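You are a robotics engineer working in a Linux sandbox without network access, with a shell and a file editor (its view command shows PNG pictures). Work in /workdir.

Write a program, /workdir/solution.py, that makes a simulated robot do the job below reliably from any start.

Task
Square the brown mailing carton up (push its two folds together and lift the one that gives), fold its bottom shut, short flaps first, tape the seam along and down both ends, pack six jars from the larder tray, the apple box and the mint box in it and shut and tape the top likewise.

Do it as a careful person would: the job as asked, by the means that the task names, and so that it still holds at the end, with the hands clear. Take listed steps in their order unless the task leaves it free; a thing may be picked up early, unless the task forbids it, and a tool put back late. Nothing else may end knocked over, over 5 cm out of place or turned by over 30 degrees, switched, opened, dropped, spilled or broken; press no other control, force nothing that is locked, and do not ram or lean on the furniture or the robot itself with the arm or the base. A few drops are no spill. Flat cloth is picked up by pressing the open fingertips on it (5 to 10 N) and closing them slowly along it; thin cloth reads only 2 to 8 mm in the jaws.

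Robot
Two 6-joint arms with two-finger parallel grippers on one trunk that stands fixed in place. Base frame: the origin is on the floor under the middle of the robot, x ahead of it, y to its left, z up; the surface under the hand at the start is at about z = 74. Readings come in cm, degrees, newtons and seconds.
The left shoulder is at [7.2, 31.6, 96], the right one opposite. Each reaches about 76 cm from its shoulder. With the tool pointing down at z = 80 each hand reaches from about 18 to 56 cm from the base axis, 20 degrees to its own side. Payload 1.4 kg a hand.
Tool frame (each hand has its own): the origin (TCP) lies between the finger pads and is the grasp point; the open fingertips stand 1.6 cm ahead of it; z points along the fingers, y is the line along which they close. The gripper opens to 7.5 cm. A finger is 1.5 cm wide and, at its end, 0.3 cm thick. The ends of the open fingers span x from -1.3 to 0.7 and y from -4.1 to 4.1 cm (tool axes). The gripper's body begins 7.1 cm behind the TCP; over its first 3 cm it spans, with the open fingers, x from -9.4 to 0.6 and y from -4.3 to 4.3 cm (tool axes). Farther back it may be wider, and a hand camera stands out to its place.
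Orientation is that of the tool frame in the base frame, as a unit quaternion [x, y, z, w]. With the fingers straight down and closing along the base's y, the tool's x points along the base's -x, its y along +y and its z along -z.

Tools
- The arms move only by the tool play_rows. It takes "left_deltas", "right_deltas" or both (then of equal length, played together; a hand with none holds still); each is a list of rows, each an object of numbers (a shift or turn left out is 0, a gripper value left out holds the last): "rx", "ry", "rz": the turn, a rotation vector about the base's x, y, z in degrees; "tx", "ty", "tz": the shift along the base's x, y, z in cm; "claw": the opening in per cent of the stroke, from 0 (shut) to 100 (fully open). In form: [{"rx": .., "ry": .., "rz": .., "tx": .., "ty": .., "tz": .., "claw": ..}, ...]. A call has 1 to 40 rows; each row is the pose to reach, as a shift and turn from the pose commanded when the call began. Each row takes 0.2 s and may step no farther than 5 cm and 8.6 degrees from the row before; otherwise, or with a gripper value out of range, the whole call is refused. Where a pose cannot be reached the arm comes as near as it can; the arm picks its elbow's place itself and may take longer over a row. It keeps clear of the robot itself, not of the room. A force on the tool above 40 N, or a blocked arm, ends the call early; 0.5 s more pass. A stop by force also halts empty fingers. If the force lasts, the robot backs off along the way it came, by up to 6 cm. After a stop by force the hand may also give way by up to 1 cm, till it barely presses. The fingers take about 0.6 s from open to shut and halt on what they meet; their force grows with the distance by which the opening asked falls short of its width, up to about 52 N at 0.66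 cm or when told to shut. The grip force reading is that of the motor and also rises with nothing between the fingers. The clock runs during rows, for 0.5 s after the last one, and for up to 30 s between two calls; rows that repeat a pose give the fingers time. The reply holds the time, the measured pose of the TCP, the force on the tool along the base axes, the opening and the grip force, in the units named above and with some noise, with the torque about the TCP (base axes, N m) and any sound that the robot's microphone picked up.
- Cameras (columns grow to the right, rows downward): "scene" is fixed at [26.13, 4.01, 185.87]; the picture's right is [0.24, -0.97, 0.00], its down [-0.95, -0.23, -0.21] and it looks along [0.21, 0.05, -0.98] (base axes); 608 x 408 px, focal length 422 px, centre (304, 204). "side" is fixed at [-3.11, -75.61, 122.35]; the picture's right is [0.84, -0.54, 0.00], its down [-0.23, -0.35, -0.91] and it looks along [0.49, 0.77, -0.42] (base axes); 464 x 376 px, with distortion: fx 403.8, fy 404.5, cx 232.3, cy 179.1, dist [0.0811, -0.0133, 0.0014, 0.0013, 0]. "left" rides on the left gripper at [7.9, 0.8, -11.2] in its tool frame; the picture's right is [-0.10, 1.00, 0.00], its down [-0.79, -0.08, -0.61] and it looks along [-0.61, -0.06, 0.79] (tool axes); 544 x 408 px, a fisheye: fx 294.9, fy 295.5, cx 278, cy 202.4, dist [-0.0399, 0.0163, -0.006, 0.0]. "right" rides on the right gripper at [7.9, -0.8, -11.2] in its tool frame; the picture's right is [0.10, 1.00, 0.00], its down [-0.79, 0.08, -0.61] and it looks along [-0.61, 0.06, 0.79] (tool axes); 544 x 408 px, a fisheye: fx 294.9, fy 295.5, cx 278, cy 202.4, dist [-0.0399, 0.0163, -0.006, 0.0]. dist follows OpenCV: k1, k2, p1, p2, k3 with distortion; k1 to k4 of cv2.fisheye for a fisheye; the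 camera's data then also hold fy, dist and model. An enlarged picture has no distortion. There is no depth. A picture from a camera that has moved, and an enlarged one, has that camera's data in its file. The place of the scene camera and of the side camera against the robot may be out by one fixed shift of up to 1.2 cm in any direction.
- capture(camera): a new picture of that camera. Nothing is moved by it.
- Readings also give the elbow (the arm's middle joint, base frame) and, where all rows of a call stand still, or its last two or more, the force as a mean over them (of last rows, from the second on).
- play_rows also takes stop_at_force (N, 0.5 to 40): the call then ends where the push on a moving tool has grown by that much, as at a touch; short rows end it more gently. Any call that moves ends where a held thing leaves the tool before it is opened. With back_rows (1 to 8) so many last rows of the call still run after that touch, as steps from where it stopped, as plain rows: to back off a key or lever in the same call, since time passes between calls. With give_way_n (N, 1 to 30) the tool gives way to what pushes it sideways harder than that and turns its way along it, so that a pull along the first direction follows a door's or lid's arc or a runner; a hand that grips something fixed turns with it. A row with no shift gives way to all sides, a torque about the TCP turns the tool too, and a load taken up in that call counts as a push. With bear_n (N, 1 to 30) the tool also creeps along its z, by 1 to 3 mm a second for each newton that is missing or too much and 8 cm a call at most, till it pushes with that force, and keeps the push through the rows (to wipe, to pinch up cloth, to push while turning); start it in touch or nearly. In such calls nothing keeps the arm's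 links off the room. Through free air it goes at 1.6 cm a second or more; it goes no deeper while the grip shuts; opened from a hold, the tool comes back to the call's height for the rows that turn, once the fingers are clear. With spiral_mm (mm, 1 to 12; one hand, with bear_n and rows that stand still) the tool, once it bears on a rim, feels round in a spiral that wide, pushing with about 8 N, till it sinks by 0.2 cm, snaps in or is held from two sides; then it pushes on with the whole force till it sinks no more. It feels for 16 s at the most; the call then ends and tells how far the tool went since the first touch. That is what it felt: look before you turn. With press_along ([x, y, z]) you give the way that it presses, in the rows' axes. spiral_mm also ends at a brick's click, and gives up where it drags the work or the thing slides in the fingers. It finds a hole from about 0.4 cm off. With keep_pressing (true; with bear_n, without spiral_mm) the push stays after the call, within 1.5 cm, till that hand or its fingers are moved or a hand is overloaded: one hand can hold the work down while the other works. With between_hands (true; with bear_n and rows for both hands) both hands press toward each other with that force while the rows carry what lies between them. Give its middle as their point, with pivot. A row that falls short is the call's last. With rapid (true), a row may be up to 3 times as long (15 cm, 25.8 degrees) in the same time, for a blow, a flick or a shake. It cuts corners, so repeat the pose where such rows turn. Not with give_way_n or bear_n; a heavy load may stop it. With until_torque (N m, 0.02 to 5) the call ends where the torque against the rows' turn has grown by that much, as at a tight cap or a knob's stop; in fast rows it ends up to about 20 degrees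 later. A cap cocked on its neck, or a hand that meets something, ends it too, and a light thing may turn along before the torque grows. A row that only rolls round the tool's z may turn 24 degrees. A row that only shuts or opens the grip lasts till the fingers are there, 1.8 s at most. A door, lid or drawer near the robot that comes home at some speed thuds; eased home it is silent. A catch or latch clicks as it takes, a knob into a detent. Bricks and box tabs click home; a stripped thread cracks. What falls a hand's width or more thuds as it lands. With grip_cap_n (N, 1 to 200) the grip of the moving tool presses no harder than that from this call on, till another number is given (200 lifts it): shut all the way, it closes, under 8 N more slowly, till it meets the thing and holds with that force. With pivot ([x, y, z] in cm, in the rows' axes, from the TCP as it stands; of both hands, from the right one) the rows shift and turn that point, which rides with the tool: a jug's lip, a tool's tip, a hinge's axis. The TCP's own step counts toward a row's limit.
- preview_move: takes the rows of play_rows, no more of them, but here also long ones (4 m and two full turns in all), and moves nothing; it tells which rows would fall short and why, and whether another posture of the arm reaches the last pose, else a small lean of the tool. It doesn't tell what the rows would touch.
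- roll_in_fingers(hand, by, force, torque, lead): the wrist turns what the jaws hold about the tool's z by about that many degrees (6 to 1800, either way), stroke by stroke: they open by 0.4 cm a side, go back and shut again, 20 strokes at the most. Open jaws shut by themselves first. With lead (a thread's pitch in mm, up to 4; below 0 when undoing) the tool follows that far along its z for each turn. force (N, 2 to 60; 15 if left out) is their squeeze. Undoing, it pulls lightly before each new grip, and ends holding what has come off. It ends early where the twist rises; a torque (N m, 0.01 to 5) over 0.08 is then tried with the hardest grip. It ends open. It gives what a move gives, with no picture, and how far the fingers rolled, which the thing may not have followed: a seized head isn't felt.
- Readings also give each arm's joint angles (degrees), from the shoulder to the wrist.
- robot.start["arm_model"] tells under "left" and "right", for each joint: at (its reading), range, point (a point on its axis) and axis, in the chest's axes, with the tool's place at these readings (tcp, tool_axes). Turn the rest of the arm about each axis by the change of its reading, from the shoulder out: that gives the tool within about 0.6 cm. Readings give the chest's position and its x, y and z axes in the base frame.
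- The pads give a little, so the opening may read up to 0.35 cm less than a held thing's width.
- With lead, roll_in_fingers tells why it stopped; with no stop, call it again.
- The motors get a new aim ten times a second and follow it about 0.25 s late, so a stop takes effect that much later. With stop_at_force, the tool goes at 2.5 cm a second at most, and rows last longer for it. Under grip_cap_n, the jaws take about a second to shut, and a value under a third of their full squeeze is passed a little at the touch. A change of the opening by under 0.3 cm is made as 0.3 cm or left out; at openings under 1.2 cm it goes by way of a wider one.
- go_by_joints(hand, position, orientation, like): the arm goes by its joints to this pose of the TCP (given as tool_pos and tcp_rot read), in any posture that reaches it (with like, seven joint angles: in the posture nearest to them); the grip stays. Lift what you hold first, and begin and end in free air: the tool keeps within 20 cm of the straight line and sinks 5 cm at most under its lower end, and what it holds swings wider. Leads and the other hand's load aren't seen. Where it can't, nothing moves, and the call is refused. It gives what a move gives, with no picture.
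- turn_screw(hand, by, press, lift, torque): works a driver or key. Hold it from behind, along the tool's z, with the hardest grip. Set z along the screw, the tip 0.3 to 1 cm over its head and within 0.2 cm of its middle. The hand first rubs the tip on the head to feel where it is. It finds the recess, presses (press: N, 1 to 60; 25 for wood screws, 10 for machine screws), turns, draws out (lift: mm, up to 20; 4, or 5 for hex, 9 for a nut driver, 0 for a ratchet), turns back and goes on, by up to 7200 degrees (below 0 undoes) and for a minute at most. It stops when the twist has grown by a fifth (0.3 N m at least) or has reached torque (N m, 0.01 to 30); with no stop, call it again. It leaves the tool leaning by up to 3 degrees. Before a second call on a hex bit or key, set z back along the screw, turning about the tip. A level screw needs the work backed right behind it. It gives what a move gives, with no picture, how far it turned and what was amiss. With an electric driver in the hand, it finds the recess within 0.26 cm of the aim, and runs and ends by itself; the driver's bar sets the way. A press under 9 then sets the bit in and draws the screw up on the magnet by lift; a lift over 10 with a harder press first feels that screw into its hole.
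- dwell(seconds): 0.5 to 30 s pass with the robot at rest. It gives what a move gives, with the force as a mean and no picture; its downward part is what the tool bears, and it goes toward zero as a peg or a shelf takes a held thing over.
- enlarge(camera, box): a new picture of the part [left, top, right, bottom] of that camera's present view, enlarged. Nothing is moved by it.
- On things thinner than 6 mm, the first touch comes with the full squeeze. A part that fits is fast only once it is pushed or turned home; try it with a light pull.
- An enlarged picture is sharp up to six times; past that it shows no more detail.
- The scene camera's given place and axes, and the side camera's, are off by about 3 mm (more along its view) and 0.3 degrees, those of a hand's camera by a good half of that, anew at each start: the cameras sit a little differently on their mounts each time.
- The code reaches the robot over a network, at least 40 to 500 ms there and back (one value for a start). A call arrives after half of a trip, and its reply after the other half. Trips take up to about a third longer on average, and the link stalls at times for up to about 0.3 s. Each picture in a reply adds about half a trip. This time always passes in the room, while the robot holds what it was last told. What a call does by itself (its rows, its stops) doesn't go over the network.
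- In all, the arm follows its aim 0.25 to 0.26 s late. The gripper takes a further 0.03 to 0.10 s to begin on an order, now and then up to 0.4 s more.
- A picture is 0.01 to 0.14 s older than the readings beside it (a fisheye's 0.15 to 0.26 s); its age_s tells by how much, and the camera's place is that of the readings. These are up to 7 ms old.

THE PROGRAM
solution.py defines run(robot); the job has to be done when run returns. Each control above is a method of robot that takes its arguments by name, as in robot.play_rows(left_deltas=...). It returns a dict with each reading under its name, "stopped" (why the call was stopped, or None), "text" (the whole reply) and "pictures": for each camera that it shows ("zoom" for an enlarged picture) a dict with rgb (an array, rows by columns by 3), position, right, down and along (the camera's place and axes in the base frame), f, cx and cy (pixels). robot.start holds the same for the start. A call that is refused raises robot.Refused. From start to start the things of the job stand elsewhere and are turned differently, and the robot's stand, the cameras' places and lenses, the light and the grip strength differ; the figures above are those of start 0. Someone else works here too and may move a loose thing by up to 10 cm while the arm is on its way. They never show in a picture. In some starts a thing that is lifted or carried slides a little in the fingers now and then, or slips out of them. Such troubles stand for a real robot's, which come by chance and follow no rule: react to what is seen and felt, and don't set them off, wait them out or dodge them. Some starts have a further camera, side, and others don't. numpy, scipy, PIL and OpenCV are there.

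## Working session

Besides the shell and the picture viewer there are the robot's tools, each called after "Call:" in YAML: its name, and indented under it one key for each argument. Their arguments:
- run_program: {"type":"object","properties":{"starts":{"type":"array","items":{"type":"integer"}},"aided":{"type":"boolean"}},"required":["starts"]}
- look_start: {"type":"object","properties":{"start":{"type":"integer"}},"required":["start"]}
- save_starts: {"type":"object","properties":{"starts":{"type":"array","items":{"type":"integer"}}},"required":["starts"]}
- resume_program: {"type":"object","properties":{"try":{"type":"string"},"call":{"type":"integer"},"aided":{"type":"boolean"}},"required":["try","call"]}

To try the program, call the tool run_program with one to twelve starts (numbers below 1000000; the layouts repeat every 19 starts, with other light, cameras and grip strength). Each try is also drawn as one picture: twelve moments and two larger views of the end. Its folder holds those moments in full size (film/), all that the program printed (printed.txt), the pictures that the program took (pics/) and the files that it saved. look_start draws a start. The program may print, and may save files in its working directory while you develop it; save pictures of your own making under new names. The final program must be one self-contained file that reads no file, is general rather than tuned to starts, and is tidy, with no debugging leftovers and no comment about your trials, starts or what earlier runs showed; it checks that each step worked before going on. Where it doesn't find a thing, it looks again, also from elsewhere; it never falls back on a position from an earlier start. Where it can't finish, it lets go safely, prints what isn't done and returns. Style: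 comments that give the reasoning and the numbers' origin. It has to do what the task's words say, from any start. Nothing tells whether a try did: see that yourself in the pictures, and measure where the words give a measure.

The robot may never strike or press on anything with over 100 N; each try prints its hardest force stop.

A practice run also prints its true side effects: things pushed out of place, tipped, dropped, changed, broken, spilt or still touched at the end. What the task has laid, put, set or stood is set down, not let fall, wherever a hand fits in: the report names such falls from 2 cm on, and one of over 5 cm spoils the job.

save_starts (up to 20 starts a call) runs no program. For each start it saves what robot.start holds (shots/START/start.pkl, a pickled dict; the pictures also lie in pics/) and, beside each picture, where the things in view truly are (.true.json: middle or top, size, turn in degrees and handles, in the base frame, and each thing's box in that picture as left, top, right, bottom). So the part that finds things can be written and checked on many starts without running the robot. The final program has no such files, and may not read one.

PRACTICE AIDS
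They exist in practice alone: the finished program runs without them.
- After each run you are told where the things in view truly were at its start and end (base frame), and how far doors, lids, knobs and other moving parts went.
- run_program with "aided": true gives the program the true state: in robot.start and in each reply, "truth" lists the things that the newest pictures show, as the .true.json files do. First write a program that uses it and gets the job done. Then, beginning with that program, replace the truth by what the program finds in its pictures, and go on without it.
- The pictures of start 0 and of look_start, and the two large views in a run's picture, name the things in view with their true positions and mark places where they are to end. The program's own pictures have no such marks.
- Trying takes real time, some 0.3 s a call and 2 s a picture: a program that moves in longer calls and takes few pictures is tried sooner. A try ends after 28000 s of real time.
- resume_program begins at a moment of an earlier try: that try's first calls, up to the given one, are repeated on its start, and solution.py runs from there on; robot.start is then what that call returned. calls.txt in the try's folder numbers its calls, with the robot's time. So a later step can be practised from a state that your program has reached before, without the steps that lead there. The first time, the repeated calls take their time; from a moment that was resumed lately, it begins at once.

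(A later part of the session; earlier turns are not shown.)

```bash
cd /workdir && ls && wc -l src/*.py
```

```text
__pycache__
build.sh
dry.py
dryall.py
exp
fit.py
fit2.py
k.py
last.sh
log.sh
m0.png
m12.png
m16.png
m4.png
m8.png
mont.py
off.py
p1.txt
p2.txt
pack_search.py
pics
reg.py
reg12.pkl
reg18.pkl
reg2.py
reg6.pkl
runs
shots
solution.py
src
st.py
start0
sv.py
v.png
v2.png
   280 src/a_base.py
   269 src/b_robot.py
   116 src/c_see.py
   146 src/c_things.py
   115 src/d_calib.py
   221 src/dev.py
   217 src/e_world.py
   704 src/f_job.py
  2068 total
```

```bash
cd /workdir && cat src/a_base.py src/b_robot.py
```

```text
import functools
import itertools
import math
import re

import cv2
import numpy as np
from scipy import ndimage, optimize, spatial
from scipy.spatial.transform import Rotation

TABLE = 74.0
EX, EY, EZ = np.eye(3)
SIDES = ("left", "right")

# The carton, outside: long and short walls, their height, and the flaps (half a short wall).
LONG, WIDE, DEEP, FLAP, CARD = 22.0, 15.0, 9.6, 7.5, 0.35
FLAT_LONG, FLAT_WIDE = LONG + WIDE + 0.1, DEEP + 2 * FLAP + 0.2

STROKE = 7.5                      # the gripper's widest opening
TIP = np.array([-0.3, 0, 1.6])    # middle of the shut fingertips in the tool's frame


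class Failed(Exception):
    """A step did not work and cannot be mended."""


# ------------------------------------------------------------------ geometry

def vec(*a):
    return np.array(a, float)


def unit(v):
    v = np.asarray(v, float)
    return v / np.linalg.norm(v)


def rot(axis, deg):
    return cv2.Rodrigues(unit(axis) * math.radians(deg))[0]


def rotvec(R):
    """Rotation vector in degrees."""
    return np.degrees(Rotation.from_matrix(R).as_rotvec())


def from_rotvec(v):
    return cv2.Rodrigues(np.radians(v))[0]


def heading(v):
    return math.degrees(math.atan2(v[1], v[0]))


def level(deg):
    return vec(math.cos(math.radians(deg)), math.sin(math.radians(deg)), 0)


def wrap(a, period=360.0):
    return (a + period / 2) % period - period / 2


class Pose:
    """A rigid frame: origin p and axes R (columns)."""

    def __init__(self, p=(0, 0, 0), R=None):
        self.p = np.array(p, float)
        self.R = np.eye(3) if R is None else np.array(R, float)

    def __matmul__(self, other):
        return Pose(self.p + self.R @ other.p, self.R @ other.R)

    def __call__(self, *pts):
        pts = np.array(pts[0] if len(pts) == 1 else pts, float)
        return pts @ self.R.T + self.p

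    def inv(self):
        return Pose(-self.R.T @ self.p, self.R.T)

    def shifted(self, v):
        return Pose(self.p + v, self.R)

    def turned(self, axis, deg, about=None):
        about = self.p if about is None else about
        Q = rot(axis, deg)
        return Pose(about + Q @ (self.p - about), Q @ self.R)

    def toward(self, other, t):
        return Pose(self.p + t * (other.p - self.p), from_rotvec(t * rotvec(other.R @ self.R.T)) @ self.R)

    def gap(self, other):
        """Distance (cm) and angle (degrees) to another pose."""
        return np.linalg.norm(other.p - self.p), np.linalg.norm(rotvec(other.R @ self.R.T))


def tool_axes(z, x):
    """Tool axes with the fingers along z and the camera side as near to x as can be."""
    z = unit(z)
    x = unit(np.asarray(x, float) - z * np.dot(x, z))
    return np.column_stack([x, np.cross(z, x), z])


def down(yaw=0.0, lean=0.0, toward=None):
    """Fingers down, the camera behind them as seen along the heading yaw; lean tips them toward that or another heading."""
    return rot(level(90 + (yaw if toward is None else toward)), -lean) @ rot(EZ, yaw) @ np.diag([-1.0, 1.0, -1.0])


# ---------------------------------------------------------------- kinematics
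# Link lengths as robot.start["arm_model"] gives them with the arm turned to its zero posture.
SHOULDER_Z, SHOULDER_OUT, UPPER = 96.0, 2.0, 26.4
FORE, FORE_BEND = math.hypot(24.5, 6.0), math.degrees(math.atan2(6.0, 24.5))
WRIST, WRIST_TO_TCP = 7.4, vec(4.4, 0, 16.63)
LIMITS = np.array([[-148, 173], [-88, 118], [2, 175], [-88, 88], [2, 178], [-118, 118]], float)


def hand_sign(side):
    return 1.0 if side == "left" else -1.0


def arm_frames(side, q):
    """Shoulder, elbow, wrist-pitch and wrist-centre points and the tool's pose at the joint angles q."""
    s = hand_sign(side)
    R = rot(EZ, -s * q[0])
    shoulder = vec(6, 30 * s, SHOULDER_Z) + R @ vec(SHOULDER_OUT, 0, 0)
    R = R @ rot(EY, q[1])
    elbow = shoulder + R @ vec(0, 0, UPPER)
    R = R @ rot(EY, q[2] - 90)
    pitch = elbow + R @ vec(24.5, 0, 6.0)
    R = R @ rot(EY, q[3])
    centre = pitch + R @ vec(WRIST, 0, 0)
    R = R @ rot(EZ, s * (q[4] - 90)) @ rot(EX, -s * q[5]) @ rot(EY, 90)
    return shoulder, elbow, pitch, centre, Pose(centre + R @ WRIST_TO_TCP, R)


def solve_arm(side, pose):
    """Joint angles for a tool pose and their least room (degrees) to a limit; the room is negative out of reach."""
    s = hand_sign(side)
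    w = pose.p - pose.R @ WRIST_TO_TCP - vec(6, 30 * s, SHOULDER_Z)
    yaw = heading(w)
    R = rot(EZ, -yaw) @ pose.R
    z = R[:, 2]
    tilt = math.degrees(math.atan2(-z[2], z[0]))
    if tilt < -120:
        tilt += 360
    swing = math.degrees(math.asin(np.clip(z[1], -1, 1)))
    x = (rot(EY, tilt) @ rot(EZ, swing)).T @ R[:, 0]
    roll = math.degrees(math.atan2(x[1], -x[2]))
    r = math.hypot(w[0], w[1]) - SHOULDER_OUT - WRIST * math.cos(math.radians(tilt))
    h = w[2] + WRIST * math.sin(math.radians(tilt))
    d = math.hypot(r, h)
    short = max(d - (UPPER + FORE), 0.0)
    d = min(max(d, 2.0), UPPER + FORE - 1e-6)
    inner = math.degrees(math.acos((UPPER ** 2 + FORE ** 2 - d * d) / (2 * UPPER * FORE)))
    lift = math.degrees(math.atan2(r, h) - math.acos((UPPER ** 2 + d * d - FORE ** 2) / (2 * UPPER * d)))
    bend = 180 - inner + FORE_BEND
    q = vec(-s * yaw, lift, bend, tilt - lift - bend + 90, 90 + s * swing, -s * roll)
    # A nearly straight elbow is a limit too: 12 degrees from straight is counted as none to spare.
    room = min(np.min(q - LIMITS[:, 0]), np.min(LIMITS[:, 1] - q), 168 - inner - 10 * short)
    return q, room


def glide(side, a, b):
    """Poses along the straight line between two postures; unlike a straight line of the tool it meets no joint limit."""
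    qa, qb = solve_arm(side, a)[0], solve_arm(side, b)[0]
    distance, angle = a.gap(b)
    n = math.ceil(max(np.abs(qb - qa).max() / 7.5, distance / 3.8, angle / 7.5, 0.1))
    return [arm_frames(side, qa + k / n * (qb - qa))[-1] for k in range(1, n)] + [b]


def eased(side, pose, about=None, room=6):
    """The pose, with the fingers tipped away from the shoulder as far as it takes to reach it."""
    across = level(90 + heading(pose.p - vec(6, 30 * hand_sign(side), 0)))
    poses = [pose.turned(across, -lean, about) for lean in range(0, 61, 4)]
    return max(poses, key=lambda p: min(solve_arm(side, p)[1], room))


# -------------------------------------------------------------------- shapes

def chain(a, b, radius):
    """Balls (rows of x, y, z, radius) along a line."""
    n = 2 + int(np.linalg.norm(np.subtract(b, a)) / max(radius, 1.0))
    return np.column_stack([np.linspace(a, b, n), np.full(n, radius)])


@functools.lru_cache(64)
def hand_shape(gap):
    """The gripper as balls in the tool's frame, as measured in side views; gap is its opening."""
    parts = [chain((-4.4, 0, -10), (-4.4, 0, -15), 2.9), chain((-4.4, 0, -17), (-4.4, 0, -17), 4.2),
             chain((-1.6, 0, -13.1), (7, 0, -13.1), 0.9), chain((8.5, -1, -12.6), (8.5, 1, -12.6), 1.6)]
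    for s in (-1, 1):
        for z, back, thick in ((1.5, -0.5, 0.2), (0.7, -1.3, 0.35), (-0.3, -2.2, 0.5), (-1.5, -3.4, 0.8),
                               (-2.8, -4.9, 1.25), (-4.0, -6.4, 1.7)):
            y, r = s * (gap + thick) / 2, thick / 2
            parts.append(chain((0.6 - r, y, z), (back + r, y, z), r))
        parts.append(chain((-8.5, s * (gap / 2 + 1.15), -5.9), (-0.6, s * (gap / 2 + 1.15), -5.9), 1.15))
        parts += [chain((-8.5, s * y, -8.0), (-0.3, s * y, -8.0), 0.9) for y in (1.1, 3.4)]
    return np.vstack(parts)


def lattice(low, high, pitch=2.0):
    """Points that fill a box, as balls of no size."""
    axes = [np.linspace(a, b, 1 + math.ceil((b - a) / pitch)) for a, b in zip(low, high)]
    return np.array(list(itertools.product(*axes, [0.0])))


def placed(pose, balls):
    return np.column_stack([pose(balls[:, :3]), balls[:, 3]])


class Block:
    """A box-shaped obstacle."""

    def __init__(self, pose, size):
        self.pose, self.half = pose, np.array(size, float) / 2

    def distance(self, balls):
        d = np.abs(self.pose.inv()(balls[:, :3])) - self.half
        return np.min(np.linalg.norm(np.maximum(d, 0), axis=1) + np.minimum(d.max(1), 0) - balls[:, 3])


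class Balls:
    """An obstacle made of balls."""

    def __init__(self, balls):
        self.balls = balls

    def distance(self, balls):
        return np.min(spatial.distance.cdist(self.balls[:, :3], balls[:, :3]) - self.balls[:, 3:] - balls[:, 3])


# ------------------------------------------------------------------- cameras

class View:
    """One picture with the data of its camera."""

    def __init__(self, pic):
        self.rgb = np.asarray(pic["rgb"])
        self.pose = Pose(pic["position"], Rotation.from_matrix(
            np.column_stack([pic["right"], pic["down"], pic["along"]])).as_matrix())
        self.f = vec(pic["f"], pic.get("fy", pic["f"]))
        self.c = vec(pic["cx"], pic["cy"])
        self.model = pic.get("model")
        self.dist = np.array(pic.get("dist", np.zeros(5)), float)

    def _bend(self, n):
        r2 = np.sum(n * n, -1, keepdims=True)
        k = self.dist
        if self.model == "fisheye":
            r = np.sqrt(r2) + 1e-9
            t = np.arctan(r)
            return n / r * t * (1 + t * t * (k[0] + t * t * (k[1] + t * t * (k[2] + t * t * k[3]))))
        if self.model:
            x, y = n[..., :1], n[..., 1:]
            skew = np.concatenate([2 * k[2] * x * y + k[3] * (r2 + 2 * x * x),
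                                   k[2] * (r2 + 2 * y * y) + 2 * k[3] * x * y], -1)
            return n * (1 + r2 * (k[0] + r2 * (k[1] + r2 * k[4]))) + skew
        return n

    def pixel(self, pts):
        """Pixel (column, row; whole numbers at pixel middles) of base-frame points."""
        c = (np.asarray(pts, float) - self.pose.p) @ self.pose.R
        return self._bend(c[..., :2] / np.maximum(c[..., 2:], 1e-3)) * self.f + self.c - 0.5

    def ray(self, px):
        want = (np.asarray(px, float) + 0.5 - self.c) / self.f
        n = want
        if self.model == "fisheye":
            k, d = self.dist, np.linalg.norm(want, axis=-1, keepdims=True) + 1e-9
            t = d
            for _ in range(8):
                t = d / (1 + t * t * (k[0] + t * t * (k[1] + t * t * (k[2] + t * t * k[3]))))
            n = want / d * np.tan(np.minimum(t, 1.55))
        elif self.model:
            for _ in range(8):
                n = n + want - self._bend(n)
        return np.concatenate([n, np.ones_like(n[..., :1])], -1) @ self.pose.R.T

    def at_height(self, px, z):
        d = self.ray(px)
        return self.pose.p + d * ((z - self.pose.p[2]) / d[..., 2])[..., None]


# -------------------------------------------------------------------- motion

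class ArmModel:
    """Where a tool truly is at given joint readings.

    Its 14 numbers: six joint offsets, the shift and the tilt of the arm's foot, and the shift of the camera on its mount.
    """
    USUAL = np.r_[0, 0.4, np.zeros(8), -0.9, np.zeros(3)]
    SPREAD = np.r_[0.4, 0.4, 0.5, 2.5, 2.0, 2.5, 1.5, 1.5, 0.4, 0.3, 0.3, 0.18, 0.18, 0.18]
    SOFT = vec(0.19, 0.19, 0.22, 5.4, 5.6, 6.0)         # degrees that a motor lags its aim for each N m
    GIVE = vec(0.04, 0.025, 0.07, 0.34, 0.51, 0.5)      # degrees that a joint yields behind its motor for each N m
    WEIGHTS = (11.8, 9.8, 6.9, 8.8)                     # N: upper arm, forearm, wrist, hand

    def __init__(self, side, numbers=None):
        self.side = side
        self.numbers = self.USUAL.copy() if numbers is None else numbers
        foot, tilt = vec(6, 30 * hand_sign(side), 92), from_rotvec([*self.numbers[9:11], 0])
        self.foot = Pose(foot - tilt @ foot + self.numbers[6:9], tilt)
        self.mount = Pose(self.numbers[11:14])

    def torques(self, q, forces=()):
        """Joint torques (N m) of the arm's own weight, and of outside forces given as (point on the tool, force)."""
        shoulder, elbow, pitch, centre, tool = arm_frames(self.side, q)
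        s = hand_sign(self.side)
        across = level(90 - s * q[0])
        origins = np.array([vec(6, 30 * s, 0), shoulder, elbow, pitch, centre, centre])
        axes = np.array([-s * EZ, across, across, across, s * np.cross(unit(centre - pitch), across), -s * tool.R[:, 2]])

        def of(point, force):
            return np.sum(np.cross(point - origins, force) * axes, 1) / 100

        middles = [(shoulder + elbow) / 2, (elbow + pitch) / 2, (pitch + centre) / 2, centre + 7 * tool.R[:, 2]]
        own = sum(of(p, -w * EZ) * (np.arange(6) <= k + 1) for k, (p, w) in enumerate(zip(middles, self.WEIGHTS)))
        return own, sum((of(tool(p), f) for p, f in forces), np.zeros(6))

    def true_pose(self, q, read, lag=0.0):
        """The motors' lag behind their aim tells the outside torques, and so how far the joints yield to them."""
        bent = q + self.numbers[:6] + self.GIVE * (self.torques(q)[0] - lag / self.SOFT)
        return self.foot @ arm_frames(self.side, bent)[-1] @ arm_frames(self.side, q)[-1].inv() @ read

    def joints_for(self, pose, forces=()):
        """The motors' aim that brings the tool to a true pose against outside forces."""
        q = solve_arm(self.side, self.foot.inv() @ pose)[0]
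        own, outside = self.torques(q, forces)
        return q - self.numbers[:6] - self.GIVE * (own + outside) - self.SOFT * outside


class Arm:
    """One arm: aim and at are true poses, told and read are the same in the motors' terms.

    It bears a load (point on the tool, weight) and pushes with a force at its contact point.
    """

    def __init__(self, side, reply):
        self.side, self.model, self.told = side, ArmModel(side), None
        self.contact, self.push, self.adrift = TIP, np.zeros(3), False
        self.carry()
        self.take(reply)
        self.aim, self.claw = self.at, 100.0

    def carry(self, balls=np.zeros((0, 4)), point=np.zeros(3), weight=0.0):
        self.held, self.load = balls, (point, weight)

    def shape(self, pose=None, claw=None):
        """The arm, the hand and what it holds as balls."""
        pose = pose or self.aim
        gap = self.gap if len(self.held) else STROKE * (self.claw if claw is None else claw) / 100
        shoulder, elbow, pitch, centre, _ = arm_frames(self.side, solve_arm(self.side, pose)[0])
        return np.vstack([placed(pose, hand_shape(round(gap, 1))), placed(pose, self.held),
                          chain(shoulder, elbow, 3.6), chain(elbow, pitch, 3.4), chain(pitch, centre, 3.6)])

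    def take(self, reply):
        s = self.side
        self.q = np.delete(np.array(reply[s + "_joint angles"], float), 2)
        self.read = Pose(reply[s + "_tool_pos"], Rotation.from_quat(reply[s + "_tcp_rot"]).as_matrix())
        self.told = self.told or self.read
        self.lag = solve_arm(s, self.told)[0] - solve_arm(s, self.read)[0]
        self.at = self.model.true_pose(self.q, self.read, self.lag)
        self.force = np.array(reply[s + "_ft_force"], float)
        self.gap = float(reply[s + "_finger_gap"])
        self.grip = float(reply[s + "_finger_force"])

    def catch_up(self):
        """A stop leaves the motors' aim unknown by some millimetres; in free air they lag it only by the load."""
        self.lag = -self.model.SOFT * self.model.torques(self.q, [(self.load[0], -self.load[1] * EZ)])[1]
        self.told = arm_frames(self.side, solve_arm(self.side, self.read)[0] + self.lag)[-1]
        self.at, self.adrift = self.model.true_pose(self.q, self.read, self.lag), False

    def refit(self, model):
        """Takes up a new model; the arm stays where it is."""
        self.model = model
        self.aim = self.at = model.true_pose(self.q, self.read, self.lag)

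    def joints_for(self, pose, push):
        return self.model.joints_for(pose, [(self.load[0], -self.load[1] * EZ), (self.contact, -push)])

    def command(self, pose, push):
        return arm_frames(self.side, np.clip(self.joints_for(pose, push), LIMITS[:, 0] + 0.5, LIMITS[:, 1] - 0.5))[-1]

    def room(self, pose, push=np.zeros(3)):
        """Degrees to the nearest joint limit at this true pose."""
        q = self.joints_for(pose, push)
        return min(solve_arm(self.side, self.model.foot.inv() @ pose)[1], np.min(q - LIMITS[:, 0]), np.min(LIMITS[:, 1] - q))


class Rig:
    """The robot, driven by true poses in the scene camera's frame."""

    def __init__(self, robot):
        self.robot = robot
        self.arms = {s: Arm(s, robot.start) for s in SIDES}
        self.left, self.right = self.arms["left"], self.arms["right"]
        self.obstacles = {"bench": Block(Pose((50, 0, TABLE - 20)), (200, 300, 40)),
                          "stand": Block(Pose((0, 0, 80)), (32, 86, 8))}
        self.scene_drop, self.wood, self.heard = 0.0, {}, ""
        self.scene = View(robot.start["pictures"]["scene"])

    def call(self, name, **args):
        reply = getattr(self.robot, name)(**args)
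        if "left_tool_pos" in reply:
            for arm in self.arms.values():
                if reply["stopped"]:
                    arm.told, arm.adrift = None, True
                arm.take(reply)
        self.heard += " ".join(re.findall(r"heard:(.*)", reply.get("text", "")))
        return reply

    def play(self, tracks, slides=False, **options):
        """Plays equally long lists of (pose, claw, push), one a hand; tells why it stopped early, if it did.

        A flap that slides between the fingers is reported as a lost thing; with slides, the rows then go on.
        """
        sides = list(tracks)
        todo = list(zip(*tracks.values()))
        while todo:
            # Any stop takes the push off both hands, so the idle one is told its place again.
            for side, arm in self.arms.items():
                if side not in sides and arm.push.any() and arm.told is arm.read:
                    sides, todo = sides + [side], [e + ((arm.aim, arm.claw, arm.push),) for e in todo]
            last, rows = [self.arms[s].told for s in sides], []
            for i, entries in enumerate(todo):
                told = [self.arms[s].command(pose, push) for s, (pose, _, push) in zip(sides, entries)]
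                # Pushes and loads lengthen the motors' steps: split those that pass a row's limits.
                n = math.ceil(max(max(d / 4.9, a / 8.5, 0.01) for d, a in (p.gap(t) for p, t in zip(last, told))))
                if rows and len(rows) + n > 40:
                    break
                rows += [([p.toward(t, (k + 1) / n) for p, t in zip(last, told)], i) for k in range(n)]
                last = told
            args, done = dict(options), rows[-1][1]
            for k, side in enumerate(sides):
                arm = self.arms[side]
                deltas = [np.r_[t[k].p - arm.told.p, rotvec(t[k].R @ arm.told.R.T), todo[i][k][1]] for t, i in rows]
                args[side + "_deltas"] = [dict(zip(("tx", "ty", "tz", "rx", "ry", "rz", "claw"), map(float, d))) for d in deltas]
                arm.told, (arm.aim, arm.claw, arm.push) = last[k], todo[done][k]
            stopped = self.call("play_rows", **args)["stopped"]
            if stopped and slides and "left the tool" in stopped:
                row = re.search(r"row (\d+)", stopped)
                done = rows[min(int(row.group(1)), len(rows)) - 1][1] if row else 0
                todo = todo[done + 1:] or (todo[-1:] if len(todo) > 1 else [])
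            elif stopped:
                for side in tracks:
                    self.arms[side].aim, self.arms[side].push = self.arms[side].at, np.zeros(3)
                return stopped
            else:
                todo = todo[done + 1:]
        return None

    def move(self, left=None, right=None, claw=None, push=None, step=3.0, turn=7.0, rows=1, hold=0, **options):
        """Straight moves through a pose or a list of poses; two hands pass their n-th poses together.

        claw and push are one value or one for each side; a push grows over the first leg.
        """
        goals = {s: g if isinstance(g, list) else [g] for s, g in zip(SIDES, (left, right)) if g is not None}
        legs = max(len(g) for g in goals.values())
        claws, pushes = ({s: v.get(s) if isinstance(v, dict) else v for s in goals} for v in (claw, push))
        tracks = {s: [] for s in goals}
        last = {s: self.arms[s].aim for s in goals}
        for k in range(legs):
            nxt = {s: g[min(k, len(g) - 1)] for s, g in goals.items()}
            gaps = [last[s].gap(nxt[s]) for s in goals]
            n = max(rows, math.ceil(max(max(d / step, a / turn) for d, a in gaps)))
            for s in goals:
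                arm = self.arms[s]
                c = arm.claw if claws[s] is None else claws[s]
                f = arm.push if pushes[s] is None else pushes[s] * np.ones(3)
                tracks[s] += [(last[s].toward(nxt[s], t), c, f + (arm.push - f) * (1 - t) * (k == 0))
                              for t in np.arange(1, n + 1) / n]
            last = nxt
        for track in tracks.values():
            track += track[-1:] * hold
        return self.play(tracks, **options)

    def clearance(self, side, pose, claw=None, ignore=()):
        """How far an arm at this pose would be from the nearest thing, the other arm included."""
        balls = self.arms[side].shape(pose, claw)
        other = Balls(self.arms["right" if side == "left" else "left"].shape())
        return min(o.distance(balls) for name, o in [*self.obstacles.items(), ("arm", other)] if name not in ignore)

    def travel(self, side, goal, claw=None, margin=2.5):
        """Brings a hand to a pose through free air, rising or drawing back at either end as far as is needed."""
        arm = self.arms[side]
        start, claw = arm.aim, arm.claw if claw is None else claw
        wide = max(claw, arm.claw)
        ends = [(p, self.clearance(side, p, wide)) for p in (start, goal)]

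        def ways_out(p):
            raised = [eased(side, p.shifted(h * EZ)) for h in (4, 9, 15, 22)]
            return [p] + [r for r in raised + [p.shifted(-d * p.R[:, 2]) for d in (5, 10)] if solve_arm(side, r)[1] > 2]

        @functools.lru_cache(None)
        def spare(a, b):
            # Near its ends a path cannot keep more distance than the ends themselves do.
            return min(self.clearance(side, p, wide) + 0.2 - min(margin, *(c + 0.2 * p.gap(e)[0] for e, c in ends))
                       for p in glide(side, a, b))

        high = eased(side, Pose((30, 38 * hand_sign(side), 104), down(0, 20)))
        routes = [[start, *[p for p in vias if p not in (None, start, goal)], goal]
                  for vias in itertools.product(ways_out(start), (None, high), ways_out(goal))]
        routes.sort(key=lambda r: sum(a.gap(b)[0] for a, b in zip(r, r[1:])))
        route = next((r for r in routes if all(spare(a, b) >= 0 for a, b in zip(r, r[1:]))), None)
        if route is None:
            route = max(routes, key=lambda r: min(spare(a, b) for a, b in zip(r, r[1:])))
            if min(spare(a, b) for a, b in zip(route, route[1:])) < 0.5 - margin:
                raise Failed("the %s arm has no free way" % side)
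        path = [p for a, b in zip(route, route[1:]) for p in glide(side, a, b)]
        stopped = self.play({side: [(p, claw, np.zeros(3)) for p in path + path[-1:]]})
        if arm.adrift and not stopped:
            arm.catch_up()
        return stopped

    def feel(self, poses, way=-EZ, most=1.5):
        """Feels for a surface that the hands should meet at these poses; tells how much sooner each one met it."""
        found = {}
        for depth in np.arange(0.2, most, 0.3):
            self.move(**{s: p.shifted(depth * way) for s, p in poses.items() if s not in found}, step=0.5)
            for side, pose in poses.items():
                arm = self.arms[side]
                if side not in found and -arm.force @ way > 6:    # friction alone reads up to 4 N
                    found[side] = (pose(arm.contact) - arm.at(arm.contact)) @ way
            if len(found) == len(poses):
                break
        return found

    def _placed(self, camera, picture):
        view = View(picture)
        view.wood = self.wood.get(camera)
        if camera in SIDES:
            arm = self.arms[camera]
            view.pose = arm.at @ arm.model.mount @ arm.read.inv() @ view.pose
        elif camera == "scene":
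            view.pose = view.pose.shifted(-self.scene_drop * EZ)
        return view

    def look(self, camera="scene"):
        return self._placed(camera, self.call("capture", camera=camera)["pictures"][camera])

    def zoom(self, camera, box):
        reply = self.call("enlarge", camera=camera, box=[int(round(b)) for b in box])
        return self._placed(camera, reply["pictures"]["zoom"])

    def close_up(self, point, half):
        """An enlarged scene picture that shows at least half cm round the point."""
        size = vec(*self.scene.rgb.shape[1::-1])
        reach = half * self.scene.f[0] / ((point - self.scene.pose.p) @ self.scene.pose.R[:, 2])
        reach = size * min(reach / size[1], 0.5)
        middle = np.clip(self.scene.pixel(point), reach, size - reach)
        return self.zoom("scene", [*(middle - reach), *(middle + reach)])
```

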